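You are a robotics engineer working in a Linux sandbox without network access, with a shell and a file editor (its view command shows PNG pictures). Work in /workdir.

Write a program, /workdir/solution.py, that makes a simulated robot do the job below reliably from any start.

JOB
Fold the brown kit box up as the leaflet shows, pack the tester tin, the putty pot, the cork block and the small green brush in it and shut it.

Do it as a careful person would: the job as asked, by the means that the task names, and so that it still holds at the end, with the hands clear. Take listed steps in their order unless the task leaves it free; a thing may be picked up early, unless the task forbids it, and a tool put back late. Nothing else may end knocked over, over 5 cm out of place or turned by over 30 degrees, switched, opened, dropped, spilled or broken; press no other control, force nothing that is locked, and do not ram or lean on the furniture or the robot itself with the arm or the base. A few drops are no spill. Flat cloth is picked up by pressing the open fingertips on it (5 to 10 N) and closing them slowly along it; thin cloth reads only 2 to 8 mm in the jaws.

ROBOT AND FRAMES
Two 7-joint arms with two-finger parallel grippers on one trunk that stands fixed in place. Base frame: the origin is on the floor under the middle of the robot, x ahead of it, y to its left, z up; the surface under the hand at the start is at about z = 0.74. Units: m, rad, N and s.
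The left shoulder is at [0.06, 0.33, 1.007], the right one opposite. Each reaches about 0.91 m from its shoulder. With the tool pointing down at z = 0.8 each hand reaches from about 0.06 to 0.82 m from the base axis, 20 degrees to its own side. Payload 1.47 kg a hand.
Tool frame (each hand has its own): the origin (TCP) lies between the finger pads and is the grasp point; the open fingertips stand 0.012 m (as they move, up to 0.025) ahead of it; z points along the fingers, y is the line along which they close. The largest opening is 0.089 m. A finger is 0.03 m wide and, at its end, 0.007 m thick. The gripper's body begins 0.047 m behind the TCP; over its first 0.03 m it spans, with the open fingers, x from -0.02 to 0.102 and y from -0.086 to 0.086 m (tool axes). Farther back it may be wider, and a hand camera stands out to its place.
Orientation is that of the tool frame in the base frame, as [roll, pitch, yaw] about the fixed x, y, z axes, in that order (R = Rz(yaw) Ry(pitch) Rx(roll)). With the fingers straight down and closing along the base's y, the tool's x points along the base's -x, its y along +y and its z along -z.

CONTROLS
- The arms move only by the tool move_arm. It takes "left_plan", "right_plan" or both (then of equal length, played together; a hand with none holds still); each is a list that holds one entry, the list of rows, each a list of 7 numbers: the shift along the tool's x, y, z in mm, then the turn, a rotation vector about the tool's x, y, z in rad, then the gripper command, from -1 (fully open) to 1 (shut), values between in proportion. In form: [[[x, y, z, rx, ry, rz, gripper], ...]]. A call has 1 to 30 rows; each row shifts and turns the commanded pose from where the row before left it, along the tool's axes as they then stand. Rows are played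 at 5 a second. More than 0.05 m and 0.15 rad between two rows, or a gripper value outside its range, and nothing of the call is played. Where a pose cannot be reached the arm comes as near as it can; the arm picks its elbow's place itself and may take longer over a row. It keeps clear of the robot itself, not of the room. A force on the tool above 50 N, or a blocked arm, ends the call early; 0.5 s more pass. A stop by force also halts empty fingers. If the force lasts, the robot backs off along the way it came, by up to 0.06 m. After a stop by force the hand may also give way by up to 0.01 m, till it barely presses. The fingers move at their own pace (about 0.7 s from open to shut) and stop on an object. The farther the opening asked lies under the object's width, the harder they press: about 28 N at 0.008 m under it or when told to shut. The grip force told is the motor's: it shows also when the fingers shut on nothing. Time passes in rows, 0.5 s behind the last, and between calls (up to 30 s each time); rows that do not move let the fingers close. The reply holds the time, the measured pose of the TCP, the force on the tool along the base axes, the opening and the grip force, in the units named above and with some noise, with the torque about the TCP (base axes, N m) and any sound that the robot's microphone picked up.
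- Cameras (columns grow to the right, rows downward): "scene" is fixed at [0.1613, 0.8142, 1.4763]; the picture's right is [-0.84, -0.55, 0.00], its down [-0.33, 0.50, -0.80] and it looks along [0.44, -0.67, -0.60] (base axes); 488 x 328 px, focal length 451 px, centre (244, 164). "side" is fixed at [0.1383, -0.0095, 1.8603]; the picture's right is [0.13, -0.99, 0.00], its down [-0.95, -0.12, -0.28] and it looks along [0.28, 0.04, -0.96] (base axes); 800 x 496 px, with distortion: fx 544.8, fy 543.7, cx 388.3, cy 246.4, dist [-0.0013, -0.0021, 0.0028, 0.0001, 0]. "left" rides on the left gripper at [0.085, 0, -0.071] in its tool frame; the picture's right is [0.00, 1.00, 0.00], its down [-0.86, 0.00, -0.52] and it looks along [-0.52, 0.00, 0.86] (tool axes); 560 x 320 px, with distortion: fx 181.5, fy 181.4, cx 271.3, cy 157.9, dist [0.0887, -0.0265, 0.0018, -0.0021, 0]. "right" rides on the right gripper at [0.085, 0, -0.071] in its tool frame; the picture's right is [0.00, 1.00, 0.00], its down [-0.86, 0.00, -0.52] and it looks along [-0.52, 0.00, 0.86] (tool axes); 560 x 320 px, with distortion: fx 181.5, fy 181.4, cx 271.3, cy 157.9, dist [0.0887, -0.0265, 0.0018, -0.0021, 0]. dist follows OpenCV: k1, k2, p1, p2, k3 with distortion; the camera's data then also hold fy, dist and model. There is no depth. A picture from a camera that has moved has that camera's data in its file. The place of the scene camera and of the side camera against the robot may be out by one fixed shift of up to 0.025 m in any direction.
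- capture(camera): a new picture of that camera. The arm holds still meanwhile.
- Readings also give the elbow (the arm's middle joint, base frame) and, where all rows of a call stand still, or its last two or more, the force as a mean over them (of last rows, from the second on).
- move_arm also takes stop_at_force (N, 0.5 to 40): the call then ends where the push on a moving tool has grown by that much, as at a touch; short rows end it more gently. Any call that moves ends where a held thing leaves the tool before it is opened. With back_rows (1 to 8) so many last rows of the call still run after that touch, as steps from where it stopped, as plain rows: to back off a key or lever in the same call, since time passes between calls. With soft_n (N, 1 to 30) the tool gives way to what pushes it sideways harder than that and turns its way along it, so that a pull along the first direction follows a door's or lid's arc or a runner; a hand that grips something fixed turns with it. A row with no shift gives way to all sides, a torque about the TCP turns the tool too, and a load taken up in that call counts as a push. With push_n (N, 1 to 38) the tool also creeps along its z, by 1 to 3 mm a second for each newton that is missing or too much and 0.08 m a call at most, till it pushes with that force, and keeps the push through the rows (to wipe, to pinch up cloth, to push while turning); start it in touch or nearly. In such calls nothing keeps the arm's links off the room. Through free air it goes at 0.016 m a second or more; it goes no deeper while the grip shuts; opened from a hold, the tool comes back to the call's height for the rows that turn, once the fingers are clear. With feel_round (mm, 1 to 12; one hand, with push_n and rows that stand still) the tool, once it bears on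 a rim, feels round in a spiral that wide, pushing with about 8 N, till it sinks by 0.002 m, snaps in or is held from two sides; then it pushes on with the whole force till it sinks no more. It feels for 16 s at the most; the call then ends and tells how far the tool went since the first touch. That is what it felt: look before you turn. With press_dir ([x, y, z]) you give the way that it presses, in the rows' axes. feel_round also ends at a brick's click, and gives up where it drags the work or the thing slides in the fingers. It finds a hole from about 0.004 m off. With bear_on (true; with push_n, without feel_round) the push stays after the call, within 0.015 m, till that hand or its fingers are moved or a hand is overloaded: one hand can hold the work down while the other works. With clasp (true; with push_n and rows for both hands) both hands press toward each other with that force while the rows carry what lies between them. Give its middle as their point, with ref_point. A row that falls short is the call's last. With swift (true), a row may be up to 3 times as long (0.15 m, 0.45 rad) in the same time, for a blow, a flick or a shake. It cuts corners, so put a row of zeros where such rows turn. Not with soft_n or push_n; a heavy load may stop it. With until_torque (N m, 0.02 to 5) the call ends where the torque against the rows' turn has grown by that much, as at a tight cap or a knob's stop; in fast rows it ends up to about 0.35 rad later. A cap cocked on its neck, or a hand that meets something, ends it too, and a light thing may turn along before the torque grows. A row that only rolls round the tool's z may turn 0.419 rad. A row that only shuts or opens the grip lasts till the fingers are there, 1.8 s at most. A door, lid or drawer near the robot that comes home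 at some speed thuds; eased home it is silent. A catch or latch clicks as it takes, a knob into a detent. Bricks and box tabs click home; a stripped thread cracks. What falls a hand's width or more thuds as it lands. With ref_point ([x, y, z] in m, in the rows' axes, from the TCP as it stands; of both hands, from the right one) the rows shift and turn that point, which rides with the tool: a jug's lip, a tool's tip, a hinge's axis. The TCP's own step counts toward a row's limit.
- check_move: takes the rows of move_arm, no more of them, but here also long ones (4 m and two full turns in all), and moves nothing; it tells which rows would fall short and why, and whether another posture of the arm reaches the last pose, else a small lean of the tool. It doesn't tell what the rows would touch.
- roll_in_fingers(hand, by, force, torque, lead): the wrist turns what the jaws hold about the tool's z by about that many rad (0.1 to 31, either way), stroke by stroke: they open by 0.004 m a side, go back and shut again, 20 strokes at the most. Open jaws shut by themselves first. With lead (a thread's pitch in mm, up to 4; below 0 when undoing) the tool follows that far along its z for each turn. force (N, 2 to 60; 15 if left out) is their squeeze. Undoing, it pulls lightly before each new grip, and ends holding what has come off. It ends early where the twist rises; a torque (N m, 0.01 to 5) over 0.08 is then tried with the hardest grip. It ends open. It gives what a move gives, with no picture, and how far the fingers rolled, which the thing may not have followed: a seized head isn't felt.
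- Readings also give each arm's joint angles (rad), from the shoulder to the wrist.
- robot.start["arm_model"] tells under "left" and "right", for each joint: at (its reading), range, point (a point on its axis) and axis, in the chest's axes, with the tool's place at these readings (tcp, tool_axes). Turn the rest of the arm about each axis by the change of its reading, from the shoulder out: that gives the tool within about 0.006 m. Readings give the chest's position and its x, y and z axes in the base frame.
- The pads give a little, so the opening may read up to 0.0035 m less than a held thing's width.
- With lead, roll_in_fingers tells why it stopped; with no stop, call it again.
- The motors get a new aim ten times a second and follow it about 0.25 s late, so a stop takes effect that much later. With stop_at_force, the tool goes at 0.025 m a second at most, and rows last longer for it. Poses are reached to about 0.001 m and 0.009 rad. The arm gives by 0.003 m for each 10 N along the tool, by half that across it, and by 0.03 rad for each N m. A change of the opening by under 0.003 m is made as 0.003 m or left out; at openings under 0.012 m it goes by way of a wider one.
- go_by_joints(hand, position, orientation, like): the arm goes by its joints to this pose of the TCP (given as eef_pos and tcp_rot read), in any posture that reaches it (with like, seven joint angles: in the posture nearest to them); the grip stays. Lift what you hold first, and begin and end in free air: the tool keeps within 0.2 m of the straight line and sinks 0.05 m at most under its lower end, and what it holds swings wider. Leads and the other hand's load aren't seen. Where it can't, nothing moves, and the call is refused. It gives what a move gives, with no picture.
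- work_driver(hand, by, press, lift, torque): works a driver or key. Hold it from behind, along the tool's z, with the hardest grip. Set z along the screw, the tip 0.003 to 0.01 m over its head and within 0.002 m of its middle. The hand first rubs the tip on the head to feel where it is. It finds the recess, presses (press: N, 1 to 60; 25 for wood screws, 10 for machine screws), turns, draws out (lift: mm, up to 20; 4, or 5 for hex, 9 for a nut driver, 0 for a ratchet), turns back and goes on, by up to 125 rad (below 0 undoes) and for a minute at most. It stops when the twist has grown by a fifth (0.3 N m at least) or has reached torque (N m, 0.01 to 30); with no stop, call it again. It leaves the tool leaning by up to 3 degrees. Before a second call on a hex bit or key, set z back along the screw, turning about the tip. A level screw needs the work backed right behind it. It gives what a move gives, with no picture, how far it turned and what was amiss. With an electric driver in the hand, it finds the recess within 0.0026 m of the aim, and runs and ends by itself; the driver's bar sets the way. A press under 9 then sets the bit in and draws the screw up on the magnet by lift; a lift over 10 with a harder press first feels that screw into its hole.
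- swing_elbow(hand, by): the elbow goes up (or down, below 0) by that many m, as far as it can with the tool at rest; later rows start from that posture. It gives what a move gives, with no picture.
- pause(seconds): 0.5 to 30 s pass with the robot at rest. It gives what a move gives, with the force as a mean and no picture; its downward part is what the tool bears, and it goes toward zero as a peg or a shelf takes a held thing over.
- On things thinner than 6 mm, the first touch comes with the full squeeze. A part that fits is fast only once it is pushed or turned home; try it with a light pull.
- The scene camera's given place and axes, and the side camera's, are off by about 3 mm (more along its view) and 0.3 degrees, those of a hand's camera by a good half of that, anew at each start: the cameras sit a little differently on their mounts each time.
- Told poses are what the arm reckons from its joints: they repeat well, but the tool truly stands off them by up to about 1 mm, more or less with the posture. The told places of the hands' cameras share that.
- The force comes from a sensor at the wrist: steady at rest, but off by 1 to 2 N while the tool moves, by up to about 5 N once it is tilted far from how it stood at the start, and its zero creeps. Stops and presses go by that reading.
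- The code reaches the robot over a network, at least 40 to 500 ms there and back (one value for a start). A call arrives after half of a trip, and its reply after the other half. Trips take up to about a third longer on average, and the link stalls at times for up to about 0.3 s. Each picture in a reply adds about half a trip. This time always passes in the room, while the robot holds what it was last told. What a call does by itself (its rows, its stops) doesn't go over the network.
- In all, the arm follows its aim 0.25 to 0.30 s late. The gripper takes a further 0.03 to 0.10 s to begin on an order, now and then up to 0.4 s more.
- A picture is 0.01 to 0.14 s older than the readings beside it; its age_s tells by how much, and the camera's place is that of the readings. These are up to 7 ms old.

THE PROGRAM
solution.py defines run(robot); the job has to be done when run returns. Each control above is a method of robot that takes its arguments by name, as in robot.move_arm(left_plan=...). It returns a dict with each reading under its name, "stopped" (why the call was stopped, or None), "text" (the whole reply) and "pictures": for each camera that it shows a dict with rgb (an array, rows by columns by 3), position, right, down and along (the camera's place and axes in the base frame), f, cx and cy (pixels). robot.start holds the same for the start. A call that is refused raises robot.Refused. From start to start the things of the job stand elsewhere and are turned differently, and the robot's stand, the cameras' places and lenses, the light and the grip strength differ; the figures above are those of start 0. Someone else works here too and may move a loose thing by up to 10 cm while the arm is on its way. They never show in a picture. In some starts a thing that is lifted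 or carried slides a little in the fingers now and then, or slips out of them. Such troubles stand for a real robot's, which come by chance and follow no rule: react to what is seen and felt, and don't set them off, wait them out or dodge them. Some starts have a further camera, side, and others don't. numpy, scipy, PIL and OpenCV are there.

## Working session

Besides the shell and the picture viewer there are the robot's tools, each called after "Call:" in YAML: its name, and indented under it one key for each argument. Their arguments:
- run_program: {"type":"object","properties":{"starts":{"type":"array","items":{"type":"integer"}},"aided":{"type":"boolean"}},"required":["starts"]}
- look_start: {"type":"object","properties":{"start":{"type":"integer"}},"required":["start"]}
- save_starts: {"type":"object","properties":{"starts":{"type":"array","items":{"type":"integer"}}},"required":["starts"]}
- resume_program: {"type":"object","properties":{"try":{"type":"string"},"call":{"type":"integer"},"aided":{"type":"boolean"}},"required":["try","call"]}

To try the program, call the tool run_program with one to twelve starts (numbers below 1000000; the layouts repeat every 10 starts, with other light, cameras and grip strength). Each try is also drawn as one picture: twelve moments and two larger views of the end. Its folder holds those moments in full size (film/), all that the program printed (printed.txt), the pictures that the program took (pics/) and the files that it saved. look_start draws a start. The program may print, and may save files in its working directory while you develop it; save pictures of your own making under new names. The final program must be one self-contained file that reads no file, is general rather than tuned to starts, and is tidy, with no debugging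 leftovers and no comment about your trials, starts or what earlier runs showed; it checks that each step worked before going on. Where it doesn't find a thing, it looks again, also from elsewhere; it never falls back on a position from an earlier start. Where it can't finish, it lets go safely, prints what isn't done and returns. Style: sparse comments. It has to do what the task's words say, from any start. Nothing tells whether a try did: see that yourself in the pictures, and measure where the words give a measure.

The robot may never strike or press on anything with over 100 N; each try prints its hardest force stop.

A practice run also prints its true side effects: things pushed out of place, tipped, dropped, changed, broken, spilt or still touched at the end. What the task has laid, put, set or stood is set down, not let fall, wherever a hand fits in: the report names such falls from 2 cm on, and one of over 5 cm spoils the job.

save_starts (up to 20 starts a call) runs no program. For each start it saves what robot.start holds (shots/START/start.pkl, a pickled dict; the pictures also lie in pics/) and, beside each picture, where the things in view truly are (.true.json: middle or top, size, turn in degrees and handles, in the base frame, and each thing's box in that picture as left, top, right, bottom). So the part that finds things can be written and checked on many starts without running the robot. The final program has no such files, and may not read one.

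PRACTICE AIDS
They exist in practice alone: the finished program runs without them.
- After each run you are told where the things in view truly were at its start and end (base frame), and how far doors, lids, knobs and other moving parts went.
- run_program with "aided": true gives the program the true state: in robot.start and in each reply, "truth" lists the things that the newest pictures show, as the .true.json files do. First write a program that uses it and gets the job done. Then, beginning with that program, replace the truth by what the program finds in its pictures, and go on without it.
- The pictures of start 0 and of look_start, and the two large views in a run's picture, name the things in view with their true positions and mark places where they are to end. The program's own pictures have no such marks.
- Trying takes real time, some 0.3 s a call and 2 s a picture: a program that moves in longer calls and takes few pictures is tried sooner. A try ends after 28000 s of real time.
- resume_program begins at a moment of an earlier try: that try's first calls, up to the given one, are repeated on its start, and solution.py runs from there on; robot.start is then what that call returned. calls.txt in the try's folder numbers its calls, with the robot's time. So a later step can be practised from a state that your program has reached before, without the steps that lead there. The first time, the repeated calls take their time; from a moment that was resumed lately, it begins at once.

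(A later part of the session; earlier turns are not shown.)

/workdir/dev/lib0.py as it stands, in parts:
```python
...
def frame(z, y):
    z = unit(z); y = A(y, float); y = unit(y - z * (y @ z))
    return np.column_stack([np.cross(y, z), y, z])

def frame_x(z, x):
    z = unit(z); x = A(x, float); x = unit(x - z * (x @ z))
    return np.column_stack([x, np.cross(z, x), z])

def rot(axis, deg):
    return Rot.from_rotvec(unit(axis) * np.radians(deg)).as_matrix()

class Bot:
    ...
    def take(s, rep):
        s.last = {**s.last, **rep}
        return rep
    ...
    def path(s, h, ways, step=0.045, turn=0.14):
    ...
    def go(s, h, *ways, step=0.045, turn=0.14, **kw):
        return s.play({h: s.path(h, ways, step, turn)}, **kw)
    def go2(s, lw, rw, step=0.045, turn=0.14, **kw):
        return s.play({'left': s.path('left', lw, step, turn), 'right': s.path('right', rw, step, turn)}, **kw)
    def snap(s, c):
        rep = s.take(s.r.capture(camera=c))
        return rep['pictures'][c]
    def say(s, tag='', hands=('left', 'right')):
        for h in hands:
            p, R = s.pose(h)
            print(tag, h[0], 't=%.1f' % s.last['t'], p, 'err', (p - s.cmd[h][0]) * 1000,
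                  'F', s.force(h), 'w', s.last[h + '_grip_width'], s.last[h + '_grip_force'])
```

View /workdir/tmp/a.png

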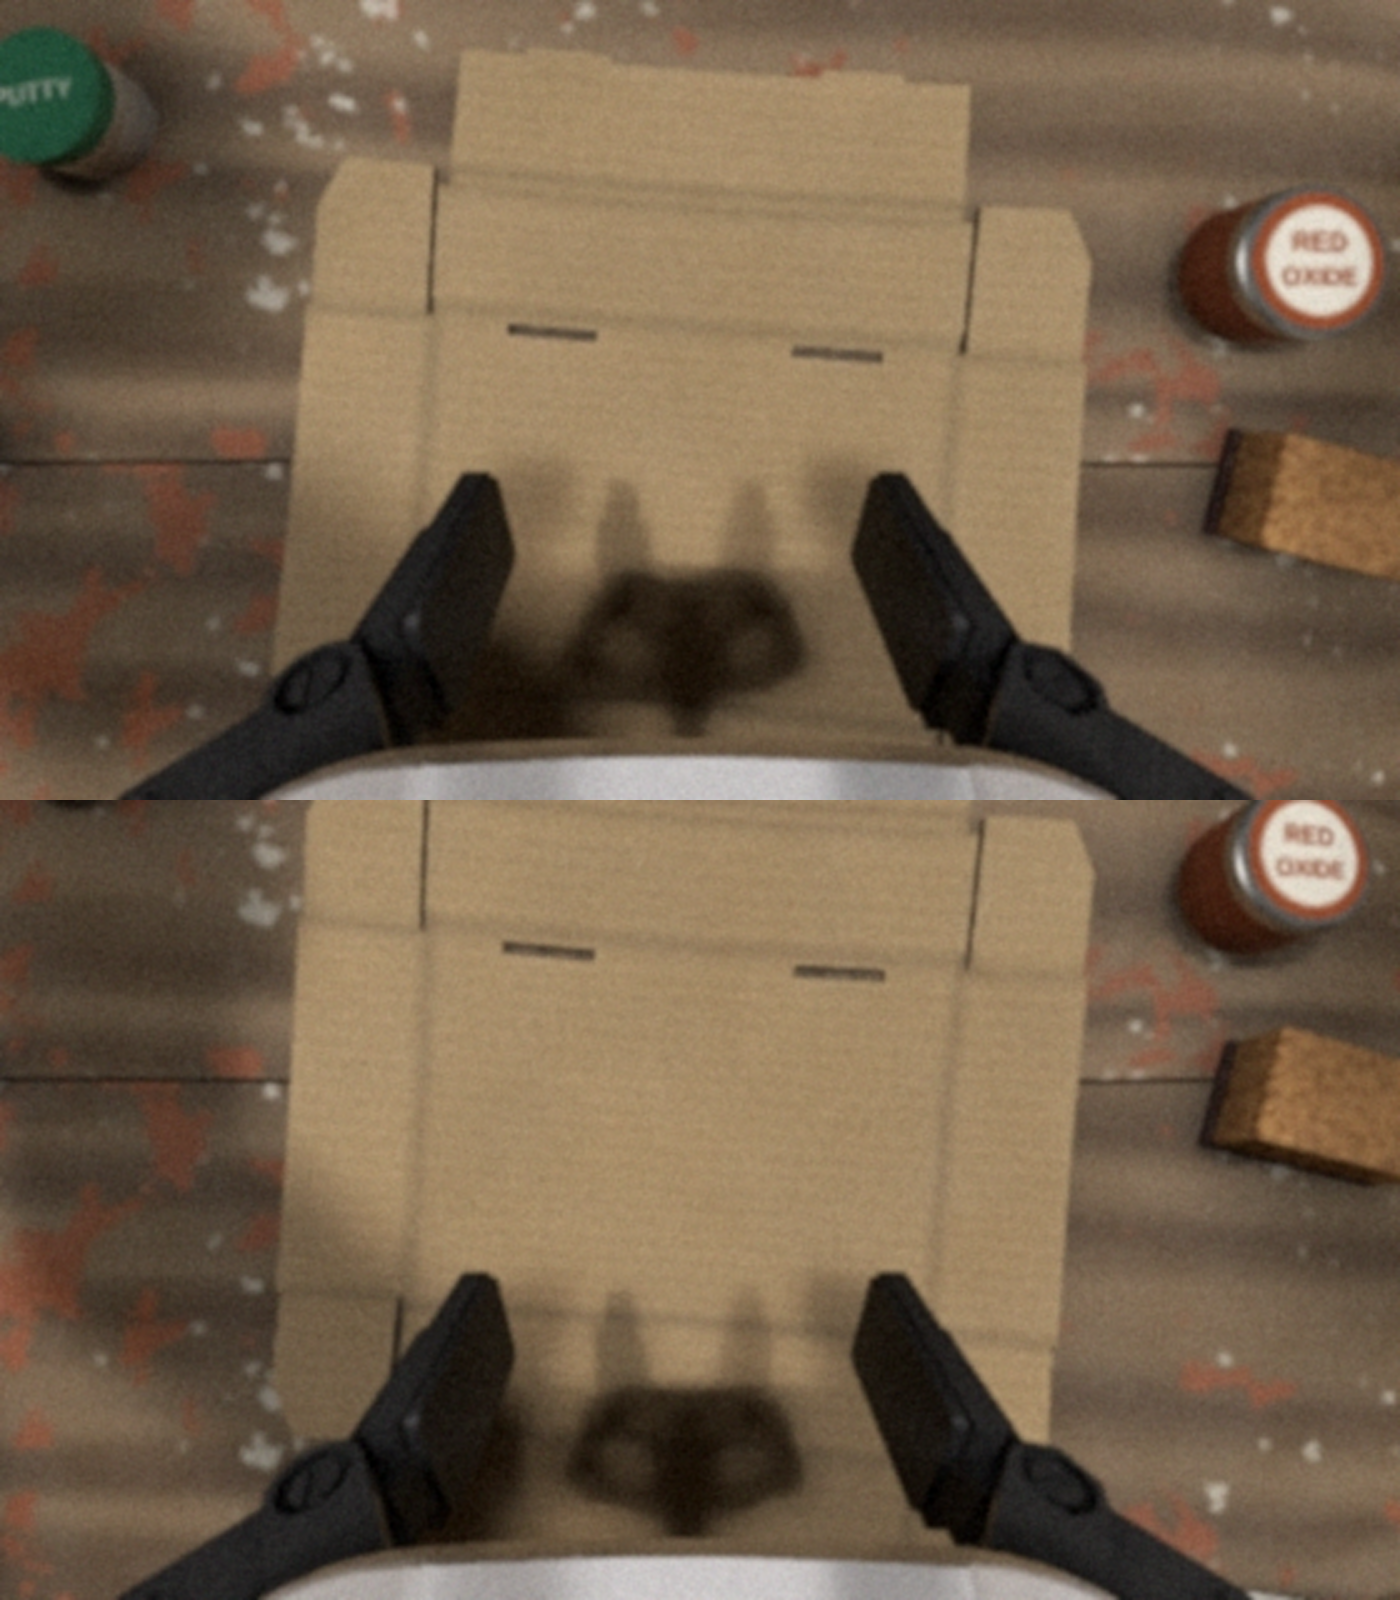

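View /workdir/tmp/b.png

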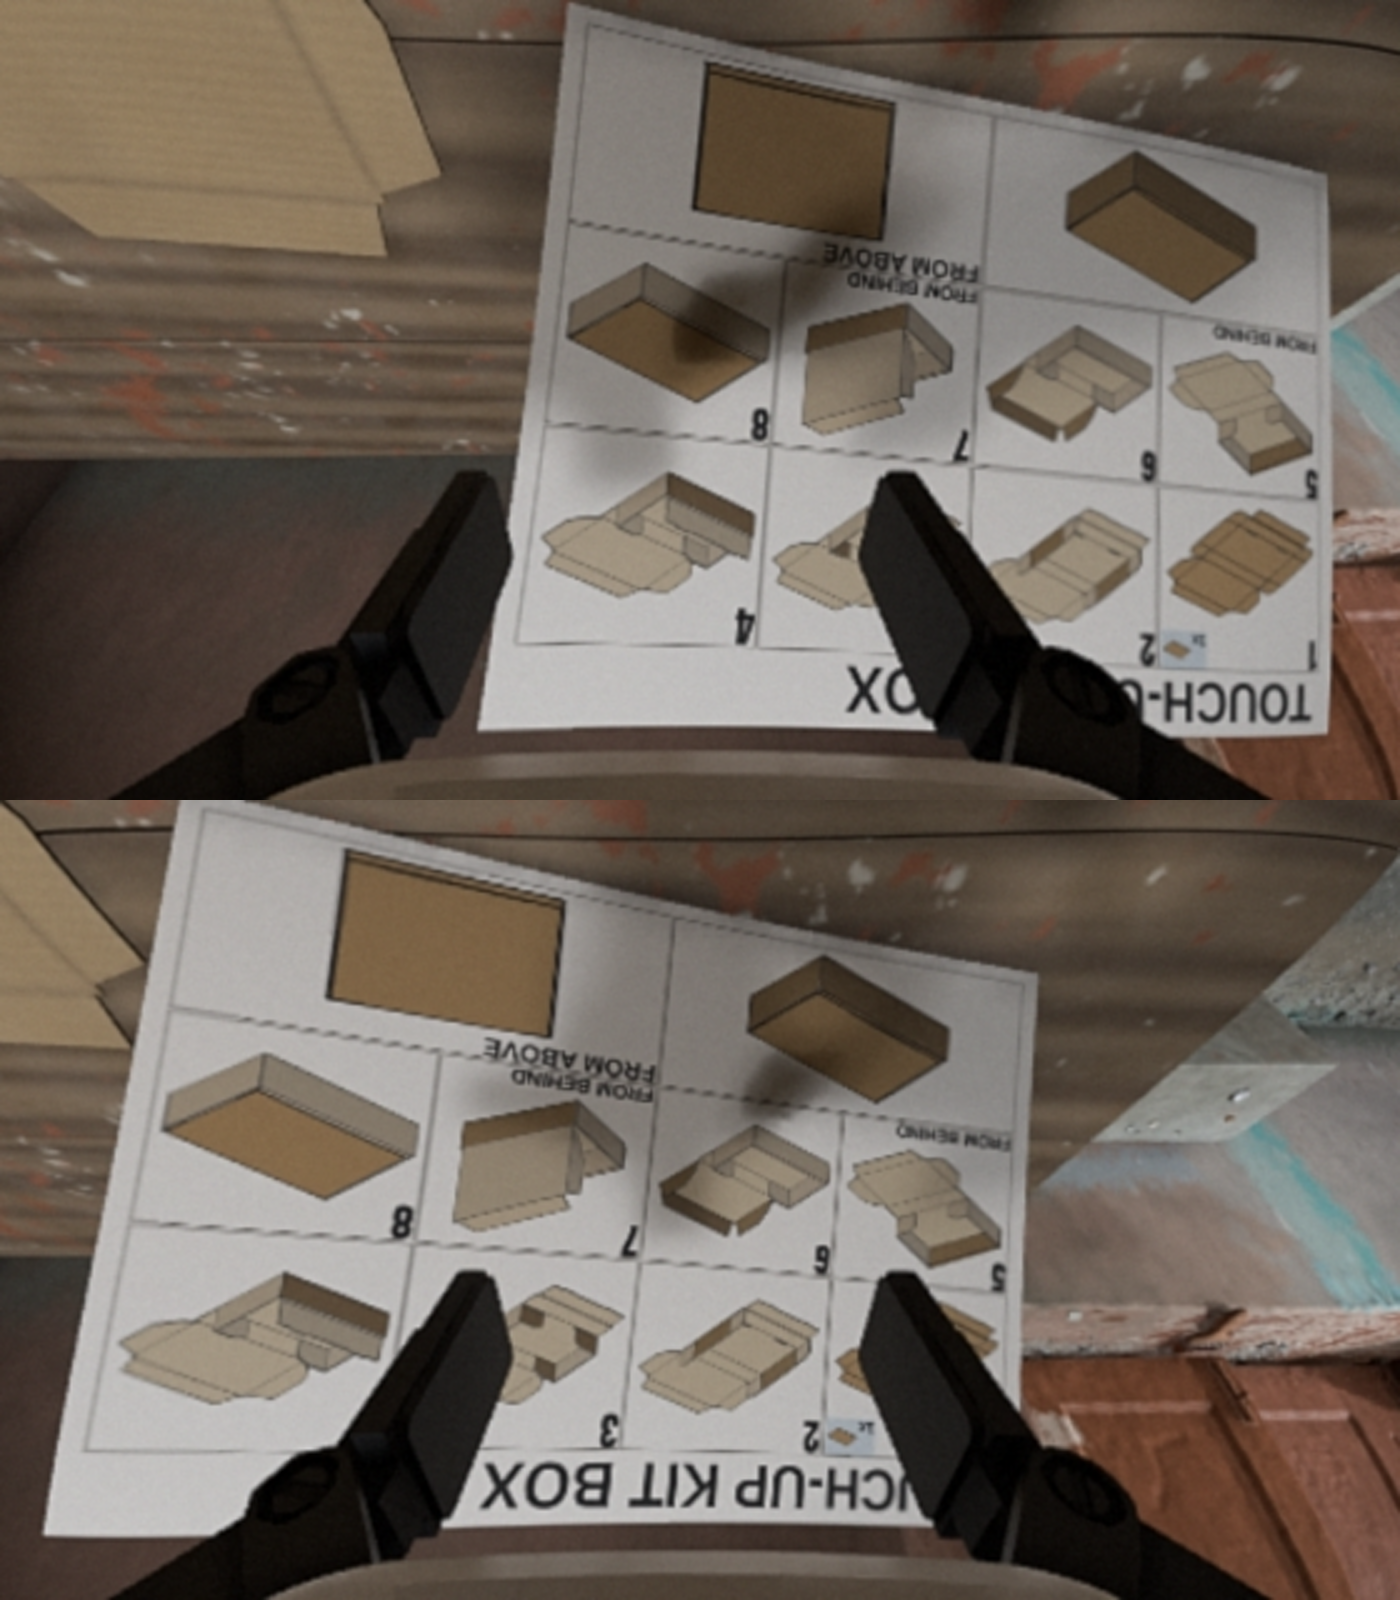

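```bash
cd /workdir; cat > dev/vis.py <<'EOF'
import numpy as np, cv2, json
A=np.array
def load(path):
    c=json.load(open(path+'.json'))
    c={k:(A(v) if isinstance(v,list) else v) for k,v in c.items()}
    c['rgb']=cv2.imread(path+'.png')[...,::-1].copy()
    return c
def project(c,P):
    d=A(P,float)-c['position']
    z=d@c['along']; z=np.where(z>1e-3,z,1e-3)
    x=d@c['right']/z; y=d@c['down']/z
    if 'dist' in c:
        k1,k2,p1,p2,k3=c['dist']
        r2=x*x+y*y
        bad=r2>3.2
        k=1+k1*r2+k2*r2**2+k3*r2**3
        x,y=x*k+2*p1*x*y+p2*(r2+2*x*x), y*k+p1*(r2+2*y*y)+2*p2*x*y
        x=np.where(bad,1e3,x)
    return np.stack([c['f']*x+c['cx'], c.get('fy',c['f'])*y+c['cy']],-1)
def rect(c,o,ang,xr,yr,res,z):
    X=A([np.cos(ang),np.sin(ang),0]);Y=A([-np.sin(ang),np.cos(ang),0])
    xs=np.arange(xr[1],xr[0],-res); ys=np.arange(yr[1],yr[0],-res)
    P=A([o[0],o[1],z])+xs[:,None,None]*X+ys[None,:,None]*Y
    uv=project(c,P).astype(np.float32)
    return cv2.remap(c['rgb'],uv[...,0],uv[...,1],cv2.INTER_CUBIC)
def grid(im,xr,yr,res,st=0.02):
    im=im.copy()
    for x in np.arange(np.ceil(xr[0]/st)*st,xr[1],st):
        r=int(round((xr[1]-x)/res)); im[r:r+1,::4]=(0,255,255); cv2.putText(im,'%d'%round(x*1000),(2,r-2),0,.4,(255,255,0),1)
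    for y in np.arange(np.ceil(yr[0]/st)*st,yr[1],st):
        r=int(round((yr[1]-y)/res)); im[::4,r:r+1]=(0,255,255); cv2.putText(im,'%d'%round(y*1000),(r+2,12),0,.4,(255,255,0),1)
    return im
EOF
python3 -c "
import sys; sys.path.insert(0,'dev')
from vis import *
o=(0.499,-0.045);ang=np.radians(-4.1)
xr=(-0.2,0.1);yr=(-0.18,0.18);res=0.00025
c=load('runs/002_start0/pics/003_right')
cv2.imwrite('tmp/a.png',grid(rect(c,o,ang,xr,yr,res,0.742),xr,yr,res)[...,::-1])
xr=(-0.2,0.34);yr=(-0.18,0.18);res=0.0004
c=load('runs/002_start0/pics/000_side')
a=grid(rect(c,o,ang,xr,yr,res,0.742),xr,yr,res)
c=load('runs/002_start0/pics/016_left')
b=grid(rect(c,o,ang,xr,yr,res,0.742),xr,yr,res)
cv2.imwrite('tmp/b.png',np.hstack([a,b])[...,::-1])
import glob
# pivots in box frame
T={}
for s in range(20):
  tt={}
  for cam in ['scene','side','left','right']:
    for t in json.load(open(f'shots/{s}/pics/000_{cam}.true.json'))['things']: tt[t['name']]=t
  b=tt['brown kit box']; o=A(b['centre']); 
  l=A(tt['brown kit box left front ear']['centre'])-A(tt['brown kit box right front ear']['centre'])
  ang=np.arctan2(l[1],l[0])-np.pi/2
  R=A([[np.cos(ang),np.sin(ang),0],[-np.sin(ang),np.cos(ang),0],[0,0,1]])
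  for n,t in tt.items():
    if 'pivot' in t: T.setdefault(n,[]).append(np.r_[R@(A(t['centre'])-o),R@(A(t['pivot'])-o), R@(A(t['handles'][0])-o) if 'handles' in t else [0,0,0]])
    elif 'inside' not in n and n!='brown kit box' and s<10: print(s,n,(R@(A(t['centre'])-o)*1000).round())
np.set_printoptions(precision=1,suppress=True,linewidth=150)
for n,v in T.items(): print(n,len(v),np.mean(v,0)*1000)
"
```

```text
0 tester tin [-113.  213.   10.]
0 putty pot [-138. -240.   10.]
0 cork block [-26. 242.   9.]
0 small green brush [  19. -326.    7.]
1 tester tin [-122.  199.   10.]
1 putty pot [ -73. -213.   10.]
1 cork block [ 11. 306.   9.]
1 small green brush [ 120. -284.    7.]
2 tester tin [  3. 304.  10.]
2 putty pot [-118. -240.   10.]
2 cork block [135. 258.   9.]
2 small green brush [  19. -265.    7.]
3 tester tin [ 11. 281.  10.]
3 putty pot [-121. -288.   10.]
3 cork block [116. 205.   9.]
3 small green brush [  28. -274.    7.]
4 tester tin [-128.  216.   10.]
4 putty pot [  42. -293.   10.]
4 cork block [-23. 262.   9.]
4 small green brush [ 170. -267.    7.]
5 tester tin [ 90. 270.  10.]
5 putty pot [-169. -195.   10.]
5 cork block [184. 273.   9.]
5 small green brush [ -41. -315.    7.]
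6 tester tin [-56. 263.  10.]
6 putty pot [-225. -186.   10.]
6 cork block [110. 263.   9.]
6 small green brush [ -88. -278.    7.]
7 tester tin [-128.  246.   10.]
7 putty pot [ -47. -209.   10.]
7 cork block [-10. 261.   9.]
7 small green brush [  88. -239.    7.]
7 box leaflet [190. 528. 132.]
8 tester tin [-155.  280.   10.]
8 putty pot [-181. -193.   10.]
8 cork block [ -4. 294.   9.]
8 small green brush [ -47. -257.    7.]
9 tester tin [-148.  246.   10.]
9 putty pot [ -17. -249.   10.]
9 cork block [-43. 286.   9.]
9 small green brush [ 148. -339.    7.]
brown kit box right side 20 [  -0.1 -131.3    0.     0.1 -106.7    0.     0.     0.     0. ]
brown kit box right front ear 20 [-102.4 -131.1    0.   -73.2 -131.9    0.  -125.1 -127.     0. ]
brown kit box right back ear 12 [ 100.7 -131.2    0.    73.3 -131.9    0.   121.7 -126.7    0. ]
brown kit box left front ear 20 [-102.4  130.9    0.   -73.4  131.5    0.  -125.3  120.9    0. ]
brown kit box right lid wing 7 [ 200.3 -120.3    0.   197.5 -101.9    0.   211.8 -134.8    0. ]
brown kit box front wall 20 [-101.2   -0.3    0.   -76.5   -0.3    0.     0.     0.     0. ]
brown kit box back wall 16 [101.2  -0.1   0.   76.6  -0.    0.    0.    0.    0. ]
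brown kit box wall top 20 [-129.2   -0.2    0.  -125.6   -0.3    0.     0.     0.     0. ]
brown kit box left side 18 [ -0.1 131.1   0.   -0.2 106.4   0.    0.    0.    0. ]
brown kit box inner wall 15 [-156.4   -0.3    0.  -132.3   -0.3    0.  -172.7   -0.3    0. ]
brown kit box left back ear 16 [100.5 131.    0.   72.9 131.5   0.  121.5 121.3   0. ]
brown kit box left lid wing 11 [200.1 120.7   0.  197.6 102.1   0.  211.7 135.2   0. ]
brown kit box lid 3 [197.   -0.2   0.  125.5  -0.4   0.    0.    0.    0. ]
```

View /workdir/tmp/a.png

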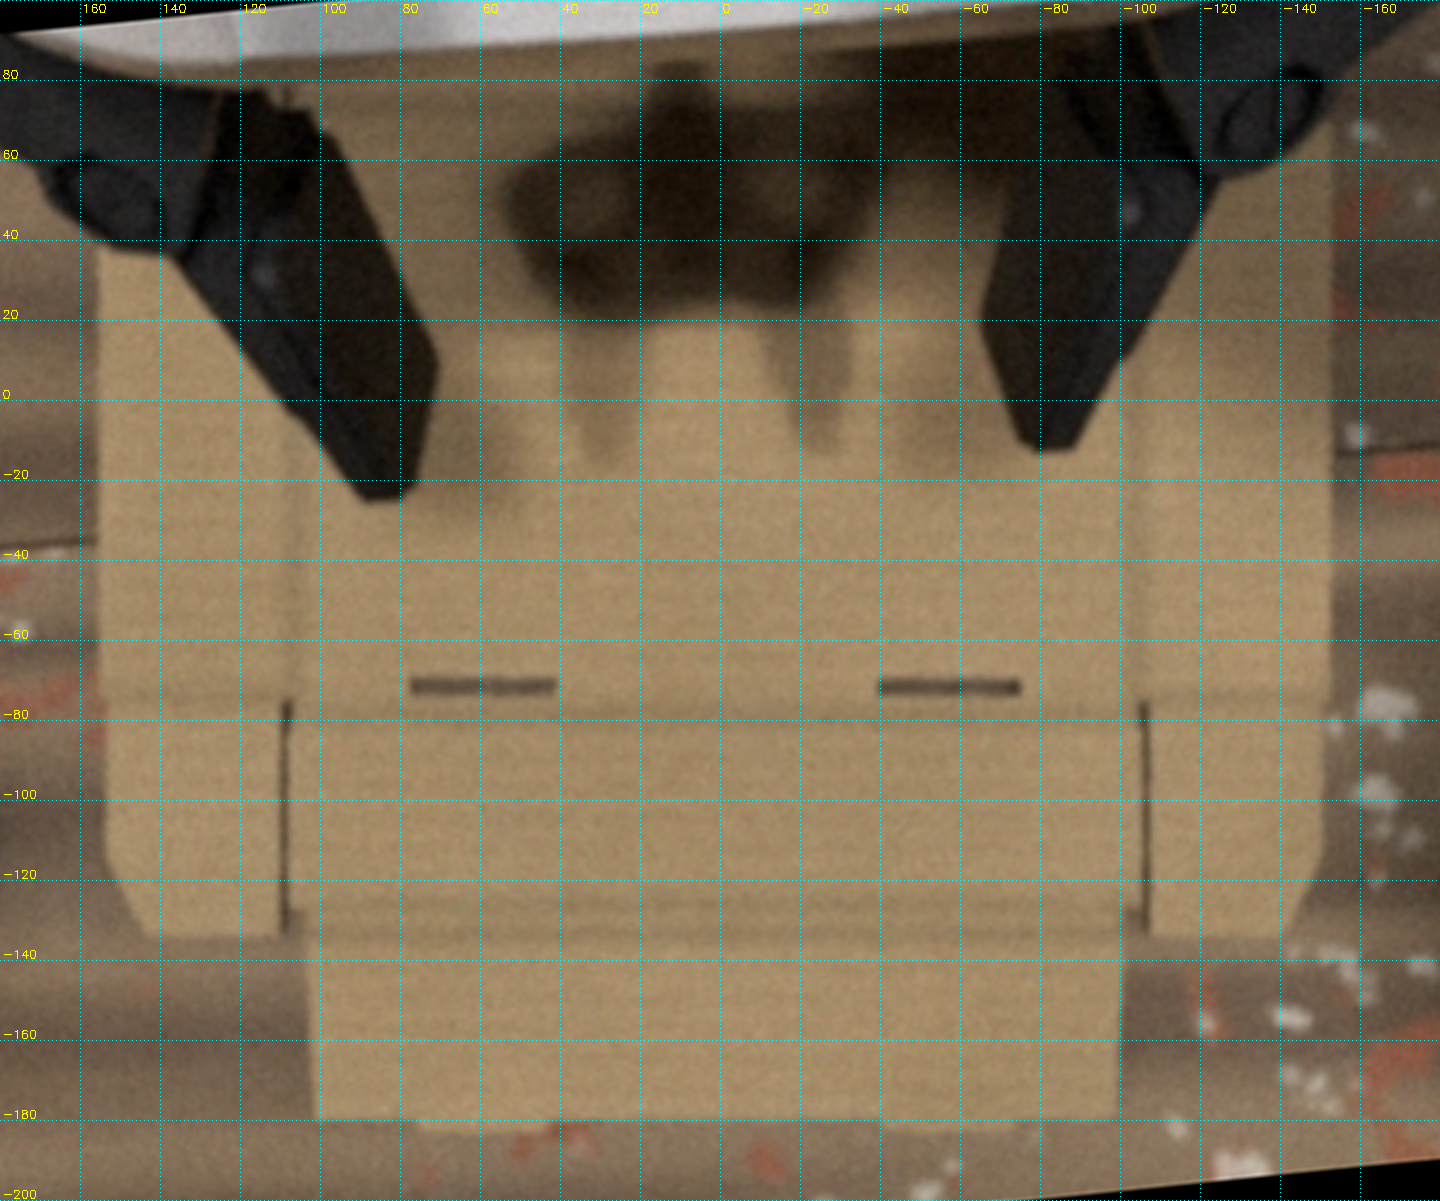

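View /workdir/tmp/b.png

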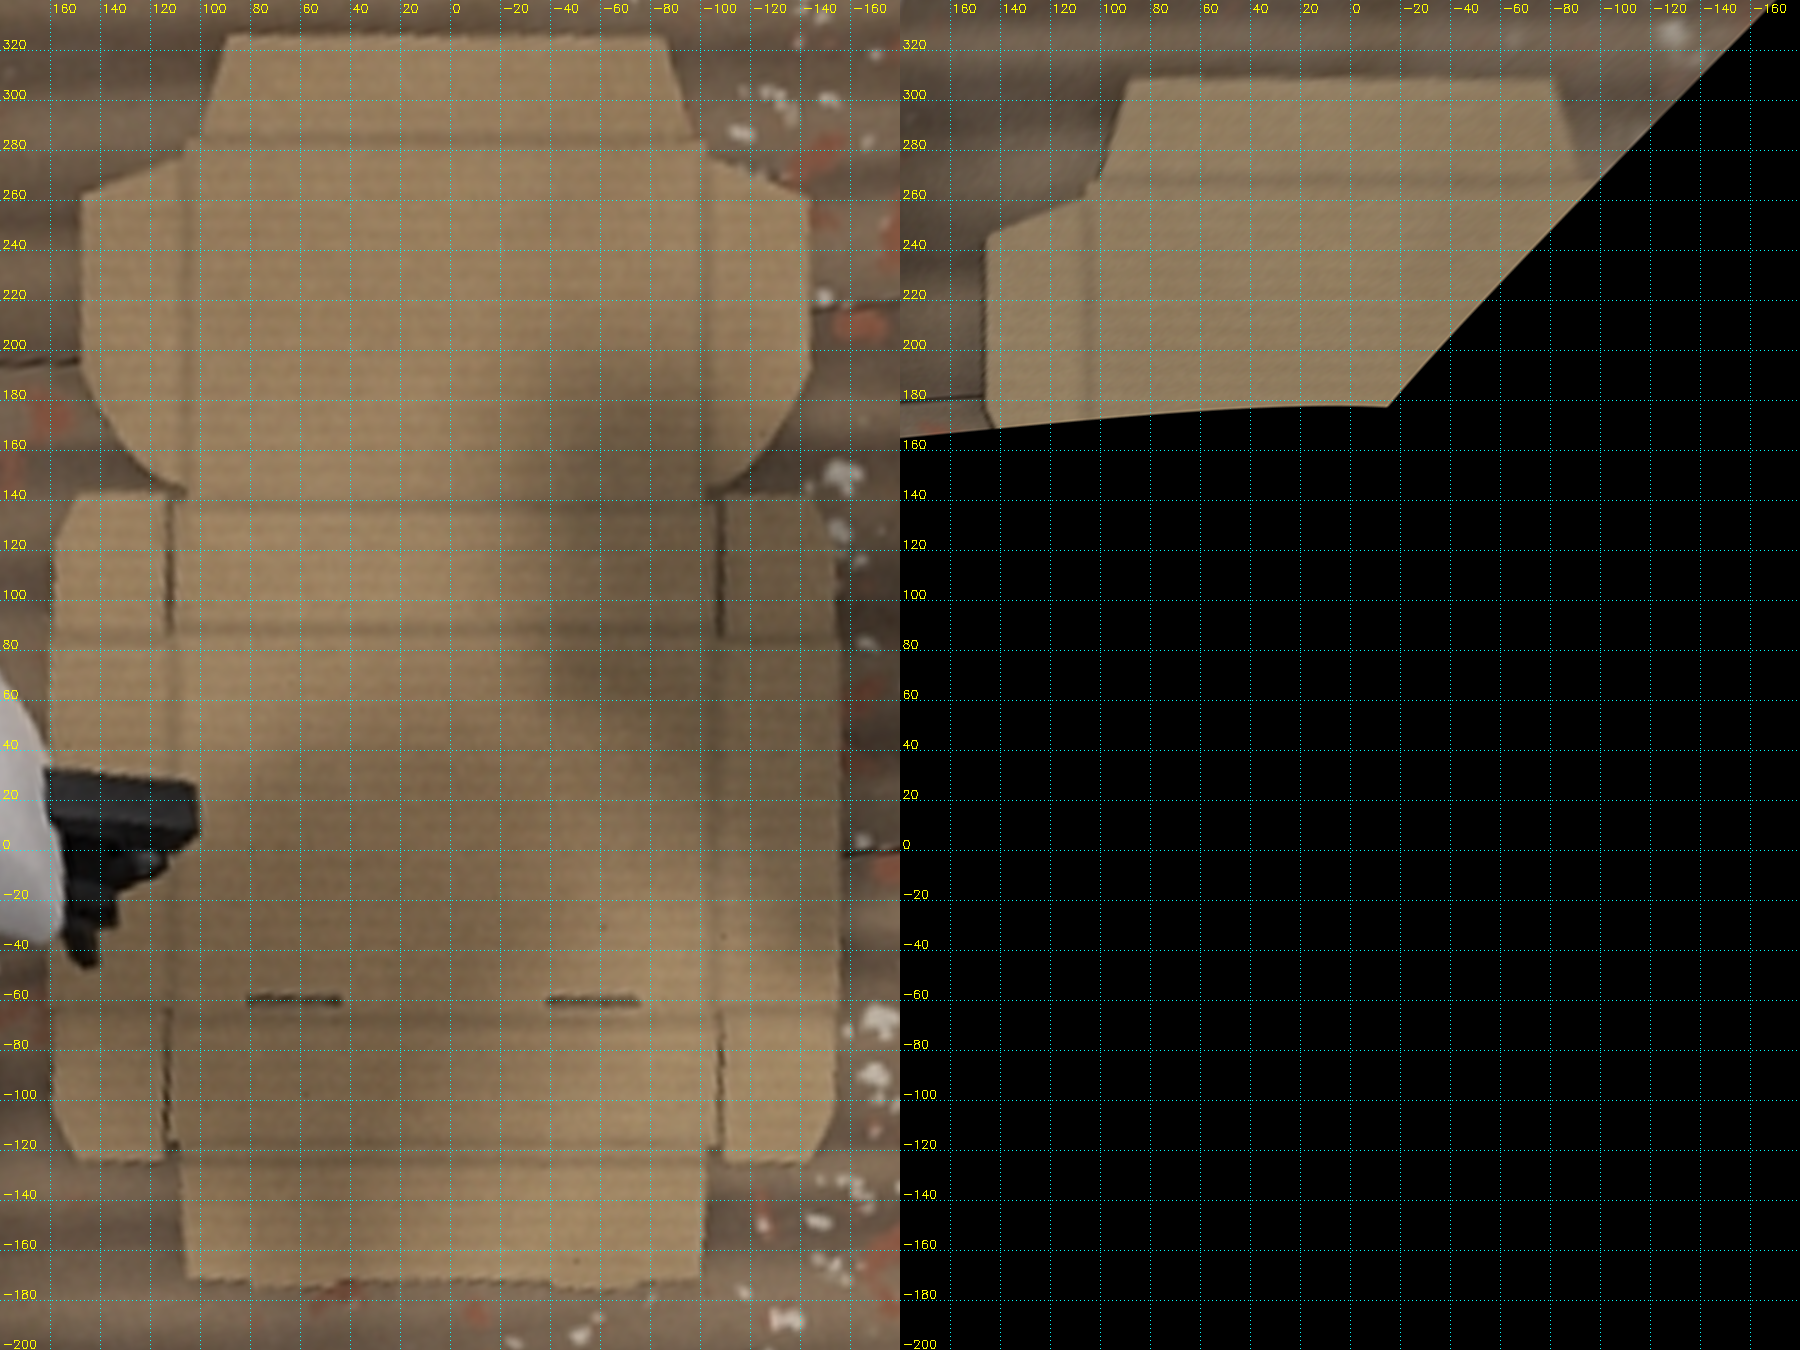

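```bash
cd /workdir; cat > dev/lib1.py <<'EOF'
def truth(b):
    return {t['name'].replace('brown kit box ', ''): t for t in b.last.get('truth', [])}

def angles(b):
    T = truth(b)
    s = ' '.join('%s=%.0f' % (''.join(w[0] for w in n.split()) if n!='lid' else 'lid', t['now']) for n, t in T.items() if 'now' in t)
    bx = T.get('brown kit box')
    return s + (' box %s %s tilt %s' % (bx['centre'], bx['yaw'], bx['tilt']) if bx else '')

class Box:
    def __init__(s, o, ang):
        s.o = A([o[0], o[1], 0.74]); s.ang = ang
        s.R = rot([0, 0, 1], np.degrees(ang))
    def p(s, x, y, z):
        return s.o + s.R @ A([x, y, z]) / 1000
    def d(s, x, y, z):
        return s.R @ A([x, y, z], float)
    def inv(s, p):
        return s.R.T @ (A(p) - s.o) * 1000

def true_box(b):
    T = truth(b)
    t = T['brown kit box']
    ang = np.radians(t['yaw'] + 90)
    return Box(t['centre'], ang)
EOF
cat > dev/e2.py <<'EOF'
def run(robot):
    b = Bot(robot)
    B = true_box(b)
    D = frame([0,0,-1], B.d(0,1,0))
    b.go2([(B.p(0,60,120), D, 1)], [(B.p(0,-185,120), D, 1)])
    b.say('up')
    b.go2([(B.p(0,60,40), D, 1)], [(B.p(0,-185,40), D, 1)])
    b.say('low')
    for i in range(2):
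        r = b.go('right', (B.p(0,-185,15),), step=0.003, stop_at_force=4); b.say('table', ['right'])
        b.take(robot.pause(seconds=0.6)); b.say('table', ['right'])
        b.go('right', (B.p(0,-185,35),))
    r = b.go('right', (B.p(0,-130,35),))
    r = b.go('right', (B.p(0,-130,15),), step=0.003, stop_at_force=4); b.say('card', ['right'])
    b.take(robot.pause(seconds=0.6)); b.say('card', ['right'])
    b.go('right', (B.p(0,-130,35),))
    r = b.go('right', (B.p(0,-80,35),)); b.say('near')
    r = b.go('right', (B.p(0,-80,15),), step=0.003, stop_at_force=4); b.say('base', ['right'])
    b.take(robot.pause(seconds=0.6)); b.say('base', ['right'])
    b.go('right', (B.p(0,-80,35),), (B.p(0,-170,35),))
    r = b.go('left', (B.p(0,60,15),), step=0.003, stop_at_force=4); b.say('base', ['left'])
    r = b.go('left', (None,), (None,), (None,), (None,), (None,), push_n=20, bear_on=True); b.say('bear', ['left'])
    print(r['text'])
    b.snap('scene'); b.snap('left'); b.snap('right'); b.snap('side')
    print(angles(b))
EOF
cat dev/lib0.py dev/lib1.py dev/e2.py > solution.py
```

```text
(no output)
```

Call:
run_program:
  starts: [0]
  aided: true

```text
start 0: the program ran to its end; ended at 26 s after 22 calls; force stops 0; side effects: kit box is still touched; picture: runs/003_start0/film.png
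truly, at the start (base frame, m): brown kit box middle [0.499, -0.045, 0.741], turned -94.0 degrees; tester tin middle [0.402, 0.176, 0.751], turned 90.0 degrees; brown kit box inside top [0.5, -0.045, 0.743], turned -94.0 degrees; putty pot middle [0.344, -0.274, 0.751], turned 96.0 degrees; cork block middle [0.491, 0.198, 0.75], turned 76.0 degrees; small green brush middle [0.494, -0.371, 0.748], turned -67.0 degrees; brown kit box right side middle [0.489, -0.176, 0.741], turned to 0.0 degrees (shut 90.0, open 0.0); brown kit box right front ear middle [0.387, -0.168, 0.741], turned to -0.0 degrees (shut 90.0, open 0.0); brown kit box right back ear middle [0.589, -0.183, 0.741], turned to 0.0 degrees (shut 90.0, open 0.0); brown kit box left front ear middle [0.406, 0.093, 0.741], turned to -0.0 degrees (shut 90.0, open 0.0); brown kit box right lid wing middle [0.69, -0.18, 0.741], turned to 0.0 degrees (shut 90.0, open 0.0); brown kit box front wall middle [0.398, -0.038, 0.741], turned to -0.0 degrees (shut 90.0, open 0.0); brown kit box back wall middle [0.6, -0.053, 0.741], turned to -0.0 degrees (shut 90.0, open 0.0); brown kit box wall top middle [0.37, -0.036, 0.741], turned to -0.0 degrees (shut 90.0, open 0.0); brown kit box left side middle [0.508, 0.086, 0.741], turned to 0.0 degrees (shut 90.0, open 0.0); brown kit box inner wall middle [0.343, -0.034, 0.741], turned to -0.0 degrees (shut 90.0, open 0.0)
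truly, at the end (base frame, m): brown kit box middle [0.5, -0.046, 0.741], turned -94.0 degrees; tester tin middle [0.402, 0.176, 0.751], turned 90.0 degrees; brown kit box inside top [0.502, -0.046, 0.743], turned -94.0 degrees; putty pot middle [0.344, -0.274, 0.751], turned 96.0 degrees; cork block middle [0.491, 0.198, 0.75], turned 76.0 degrees; small green brush middle [0.494, -0.371, 0.748], turned -67.0 degrees; brown kit box right side middle [0.491, -0.177, 0.742], turned to 0.0 degrees (shut 90.0, open 0.0); brown kit box left side middle [0.51, 0.085, 0.742], turned to 0.0 degrees (shut 90.0, open 0.0); brown kit box right front ear middle [0.389, -0.169, 0.742], turned to 0.0 degrees (shut 90.0, open 0.0); brown kit box right back ear middle [0.591, -0.184, 0.742], turned to 0.0 degrees (shut 90.0, open 0.0); brown kit box back wall middle [0.601, -0.053, 0.741], turned to 0.0 degrees (shut 90.0, open 0.0); brown kit box front wall middle [0.399, -0.039, 0.742], turned to 0.0 degrees (shut 90.0, open 0.0); brown kit box left back ear middle [0.61, 0.077, 0.742], turned to 0.0 degrees (shut 90.0, open 0.0); brown kit box left front ear middle [0.408, 0.092, 0.742], turned to 0.0 degrees (shut 90.0, open 0.0); brown kit box wall top middle [0.372, -0.036, 0.742], turned to -0.0 degrees (shut 90.0, open 0.0); brown kit box inner wall middle [0.344, -0.034, 0.742], turned to -0.0 degrees (shut 90.0, open 0.0)
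truly, parts that move: brown kit box right side turns from 90 (shut) to 0 (open) degrees: 0 at the start, 0 to 0 on the way, 0 at the end; brown kit box right front ear turns from 90 (shut) to 0 (open) degrees: -0 at the start, -0 to -0 on the way, 0 at the end; brown kit box right back ear turns from 90 (shut) to 0 (open) degrees: 0 at the start, 0 to 0 on the way, 0 at the end; brown kit box left front ear turns from 90 (shut) to 0 (open) degrees: -0 at the start, -0 to -0 on the way, 0 at the end; brown kit box right lid wing turns from 90 (shut) to 0 (open) degrees: 0 at the start, 0 to 0 on the way, 0 at the end; brown kit box front wall turns from 90 (shut) to 0 (open) degrees: -0 at the start, -0 to -0 on the way, 0 at the end; brown kit box back wall turns from 90 (shut) to 0 (open) degrees: -0 at the start, -0 to -0 on the way, 0 at the end; brown kit box wall top turns from 90 (shut) to 0 (open) degrees: -0 at the start, -0 to -0 on the way, -0 at the end
the tool changed by as much as was asked; the commanded pose now lies on the row's line, as far along as the tool got
table r t=9.2 [ 0.4864 -0.2299  0.7644] err [0. 0. 0.] F [-0.2 -0.3  0.8] w 0.0 22.3
table r t=10.4 [ 0.4863 -0.2299  0.7644] err [-0.1  0.   0. ] F [-0.1  0.1  0.2] w 0.0 22.3
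  stopped: stopped in row 5 (right hand): the force on the tool changed by as much as was asked; the commanded pose now lies on the row's line, as far along as the tool got
card r t=14.0 [ 0.4898 -0.1746  0.7671] err [0. 0. 0.] F [-0.3 -0.3  1. ] w 0.0 21.9
card r t=15.3 [ 0.4898 -0.1746  0.7672] err [0.  0.  0.1] F [-0.4  0.2  0.6] w 0.0 22.1
near l t=17.3 [0.5034 0.0149 0.7799] err [ 0.2146  0.0462 -0.1   ] F [0.1 0.1 0.2] w 0.0 18.8
near r t=17.3 [ 0.4938 -0.1243  0.775 ] err [0.3805 0.5051 0.    ] F [0.2 0.3 0. ] w 0.0 22.7
  stopped: stopped in row 5 (right hand): the force on the tool changed by as much as was asked; the commanded pose now lies on the row's line, as far along as the tool got
base r t=18.9 [ 0.4941 -0.1241  0.7676] err [0. 0. 0.] F [-0.4 -0.1  0.8] w 0.0 21.6
base r t=20.2 [ 0.494  -0.1241  0.7676] err [-0.1  0.   0. ] F [-0.4  0.   0.8] w 0.0 22.0
  stopped: stopped in row 7 (left hand): the force on the tool changed by as much as was asked; the commanded pose now lies on the row's line, as far along as the tool got
base l t=23.8 [0.5035 0.0144 0.7668] err [0. 0. 0.] F [ 0.4 -0.1  0.8] w 0.0 21.8
bear l t=25.5 [0.5049 0.0137 0.7666] err [0. 0. 0.] F [-5.1  4.2 19.7] w 0.0 22.4
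t: 25.5
left_eef_pos: [0.5049, 0.0137, 0.7666]
left_tcp_rot: [-3.136, 0.005, 3.073]
left_wrist_force: [-5.1, 4.2, 19.7]
left_mean force: [-5.23, 3.7, 16.5]
left_still pressing with: 20
left_moment: [0.09, 0.26, -0.02]
left_grip_width: 0.0
left_grip_force: 22.4
left_joint angles: [0.942, 0.567, -0.346, 1.925, 0.293, 0.691, -2.791]
left_elbow: [0.1909, 0.1789, 1.228]
right_eef_pos: [0.4861, -0.215, 0.7747]
right_tcp_rot: [-3.138, 0.0, 3.075]
right_wrist_force: [-0.2, 0.1, 0.1]
right_mean force: [-0.17, 0.17, 0.21]
right_moment: [-0.03, -0.04, 0.0]
right_grip_width: 0.0
right_grip_force: 22.8
right_joint angles: [2.241, -0.648, -1.979, 2.286, -0.897, 0.794, -2.178]
right_elbow: [0.218, -0.4519, 1.2278]
left joints allow a turn about the tool's z of: [1.047, -6.283]
chest position: [-0.0004, 0.0001, 1.007]
chest axes: [[1.0, 0.0, 0.0004], [0.0, 1.0, -0.0001], [-0.0004, 0.0001, 1.0]]
rs=0 ls=0 rfe=0 rbe=0 bw=0 fw=0 lbe=0 lfe=0 wt=-0 iw=-0 box [0.5, -0.046, 0.741] -94.0 tilt 0
```

```bash
cd /workdir; cat > dev/e3.py <<'EOF'
def run(robot):
    b = Bot(robot)
    D = frame([0,0,-1], [0,1,0])
    # left camera looks along -y at the right gripper
    L = frame_x([0,-1,-0.6], [0,-0.6,1]) 
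    L = frame_x([0,-0.5,-0.86], [0,0.86,-0.5]) 
    def camat(c, R): return A(c) - R @ A([0.085,0,-0.071])
    L = rot([1,0,0], -28) @ L
    print(L @ A([-0.52,0,0.86]))
    b.go('left', ([0.40,0.25,1.0],))
    b.go('left', (camat([0.42,0.15,0.93], L), L)); b.say()
    b.go('right', ([0.42,-0.10,0.88], D, 1)); b.say(); b.snap('left')
    for a, g in ((90, 1), (90, 0), (90, -1), (0, -1), (-90, -1)):
        b.go('right', ([0.42,-0.10,0.88], rot([0,0,1], a) @ D, g), (None,), (None,)); b.say(); b.snap('left')
        print(b.last['right_joint angles'])
    b.snap('scene')
EOF
cat dev/lib0.py dev/lib1.py dev/e3.py > solution.py
```

```text
(no output)
```

Call:
run_program:
  starts: [0]
  aided: true

```text
start 0: the program ran to its end; ended at 22 s after 15 calls; force stops 0; side effects: none; picture: runs/004_start0/film.png
truly, at the start (base frame, m): brown kit box middle [0.499, -0.045, 0.741], turned -94.0 degrees; tester tin middle [0.402, 0.176, 0.751], turned 90.0 degrees; brown kit box inside top [0.5, -0.045, 0.743], turned -94.0 degrees; putty pot middle [0.344, -0.274, 0.751], turned 96.0 degrees; cork block middle [0.491, 0.198, 0.75], turned 76.0 degrees; small green brush middle [0.494, -0.371, 0.748], turned -67.0 degrees; brown kit box right side middle [0.489, -0.176, 0.741], turned to 0.0 degrees (shut 90.0, open 0.0); brown kit box right front ear middle [0.387, -0.168, 0.741], turned to -0.0 degrees (shut 90.0, open 0.0); brown kit box right back ear middle [0.589, -0.183, 0.741], turned to 0.0 degrees (shut 90.0, open 0.0); brown kit box left front ear middle [0.406, 0.093, 0.741], turned to -0.0 degrees (shut 90.0, open 0.0); brown kit box right lid wing middle [0.69, -0.18, 0.741], turned to 0.0 degrees (shut 90.0, open 0.0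); brown kit box front wall middle [0.398, -0.038, 0.741], turned to -0.0 degrees (shut 90.0, open 0.0); brown kit box back wall middle [0.6, -0.053, 0.741], turned to -0.0 degrees (shut 90.0, open 0.0); brown kit box wall top middle [0.37, -0.036, 0.741], turned to -0.0 degrees (shut 90.0, open 0.0); brown kit box left side middle [0.508, 0.086, 0.741], turned to 0.0 degrees (shut 90.0, open 0.0); brown kit box inner wall middle [0.343, -0.034, 0.741], turned to -0.0 degrees (shut 90.0, open 0.0)
truly, at the end (base frame, m): brown kit box middle [0.499, -0.045, 0.741], turned -94.0 degrees; tester tin middle [0.402, 0.176, 0.751], turned 90.0 degrees; brown kit box inside top [0.5, -0.045, 0.743], turned -94.0 degrees; putty pot middle [0.344, -0.274, 0.751], turned 96.0 degrees; cork block middle [0.491, 0.198, 0.75], turned 76.0 degrees; small green brush middle [0.494, -0.371, 0.748], turned -67.0 degrees; brown kit box front wall middle [0.398, -0.038, 0.741], turned to -0.0 degrees (shut 90.0, open 0.0); brown kit box right front ear middle [0.387, -0.168, 0.741], turned to -0.0 degrees (shut 90.0, open 0.0); brown kit box wall top middle [0.37, -0.036, 0.741], turned to -0.0 degrees (shut 90.0, open 0.0); brown kit box inner wall middle [0.343, -0.034, 0.741], turned to -0.0 degrees (shut 90.0, open 0.0); brown kit box right side middle [0.489, -0.176, 0.741], turned to 0.0 degrees (shut 90.0, open 0.0); brown kit box left front ear middle [0.406, 0.093, 0.741], turned to -0.0 degrees (shut 90.0, open 0.0); brown kit box back wall middle [0.6, -0.053, 0.741], turned to -0.0 degrees (shut 90.0, open 0.0); brown kit box right back ear middle [0.589, -0.183, 0.741], turned to 0.0 degrees (shut 90.0, open 0.0); brown kit box left side middle [0.508, 0.086, 0.741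], turned to 0.0 degrees (shut 90.0, open 0.0); brown kit box left back ear middle [0.609, 0.078, 0.741], turned to 0.0 degrees (shut 90.0, open 0.0)
truly, parts that move: brown kit box right side turns from 90 (shut) to 0 (open) degrees: 0 at the start, 0 to 0 on the way, 0 at the end; brown kit box right front ear turns from 90 (shut) to 0 (open) degrees: -0 at the start, -0 to -0 on the way, -0 at the end; brown kit box right back ear turns from 90 (shut) to 0 (open) degrees: 0 at the start, 0 to 0 on the way, 0 at the end; brown kit box left front ear turns from 90 (shut) to 0 (open) degrees: -0 at the start, -0 to -0 on the way, -0 at the end; brown kit box right lid wing turns from 90 (shut) to 0 (open) degrees: 0 at the start, 0 to 0 on the way, 0 at the end; brown kit box front wall turns from 90 (shut) to 0 (open) degrees: -0 at the start, -0 to -0 on the way, -0 at the end; brown kit box back wall turns from 90 (shut) to 0 (open) degrees: -0 at the start, -0 to -0 on the way, -0 at the end; brown kit box wall top turns from 90 (shut) to 0 (open) degrees: -0 at the start, -0 to -0 on the way, -0 at the end
[ 0.     -1.0049 -0.0117]
 l t=4.5 [0.4151 0.0861 0.9724] err [-4.9    41.2497  7.6216] F [0.1 0.1 1.6] w 0.0888 0.0
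 r t=4.5 [ 0.475  -0.2568  0.9995] err [0. 0. 0.] F [-0.2  0.   0.2] w 0.0888 0.0
 l t=6.4 [0.4158 0.0866 0.9728] err [-4.2    41.7497  8.0216] F [0.4 0.4 1.3] w 0.0888 0.1
 r t=6.4 [ 0.4202 -0.1005  0.8798] err [ 0.2 -0.5 -0.2] F [ 0.1 -0.1  0.2] w 0.0 22.7
 l t=10.0 [0.4158 0.0865 0.9728] err [-4.2    41.6497  8.0216] F [0.6 0.4 1.4] w 0.0888 0.0
 r t=10.0 [ 0.4183 -0.0993  0.8803] err [-1.7  0.7  0.3] F [-0.3  0.2  0.2] w 0.0 22.4
[2.615, -2.021, -0.984, 2.203, -1.644, 2.292, -3.061]
 l t=11.9 [0.4157 0.0864 0.9729] err [-4.3    41.5497  8.1216] F [0.5 0.4 1.4] w 0.0888 0.1
 r t=11.9 [ 0.4181 -0.0992  0.8802] err [-1.9  0.8  0.2] F [-0.1  0.   0.2] w 0.0444 0.0
[2.616, -2.018, -0.986, 2.203, -1.644, 2.292, -3.061]
 l t=13.8 [0.4157 0.0864 0.9729] err [-4.3    41.5497  8.1216] F [0.4 0.3 1.4] w 0.0888 0.1
 r t=13.8 [ 0.4181 -0.0992  0.8802] err [-1.9  0.8  0.2] F [-0.1  0.1  0.2] w 0.0888 0.0
[2.616, -2.018, -0.986, 2.203, -1.644, 2.292, -3.061]
 l t=17.5 [0.4157 0.0864 0.9729] err [-4.3    41.5497  8.1216] F [0.6 0.2 1.3] w 0.0888 0.1
 r t=17.5 [ 0.418  -0.0991  0.8806] err [-2.   0.9  0.6] F [0.1 0.1 0.3] w 0.0888 0.1
[2.416, -1.63, -1.216, 2.206, -1.403, 1.895, -1.504]
 l t=21.2 [0.4157 0.0864 0.9729] err [-4.3    41.5497  8.1216] F [0.4 0.4 1.6] w 0.0888 0.1
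 r t=21.2 [ 0.4187 -0.0994  0.8805] err [-1.3  0.6  0.5] F [-0.3  0.1  0.3] w 0.0888 0.1
[2.379, -1.534, -1.258, 2.208, -1.347, 1.801, 0.047]
```

```bash
cd /workdir; ls runs/*/pics | tail -30
```

```text
024_left.json
024_left.png
025_right.json
025_right.png
026_side.json
026_side.png

runs/004_start0/pics:
000_left.json
000_left.png
000_right.json
000_right.png
000_scene.json
000_scene.png
000_side.json
000_side.png
005_left.json
005_left.png
007_left.json
007_left.png
010_left.json
010_left.png
012_left.json
012_left.png
015_left.json
015_left.png
017_left.json
017_left.png
018_scene.json
018_scene.png
```

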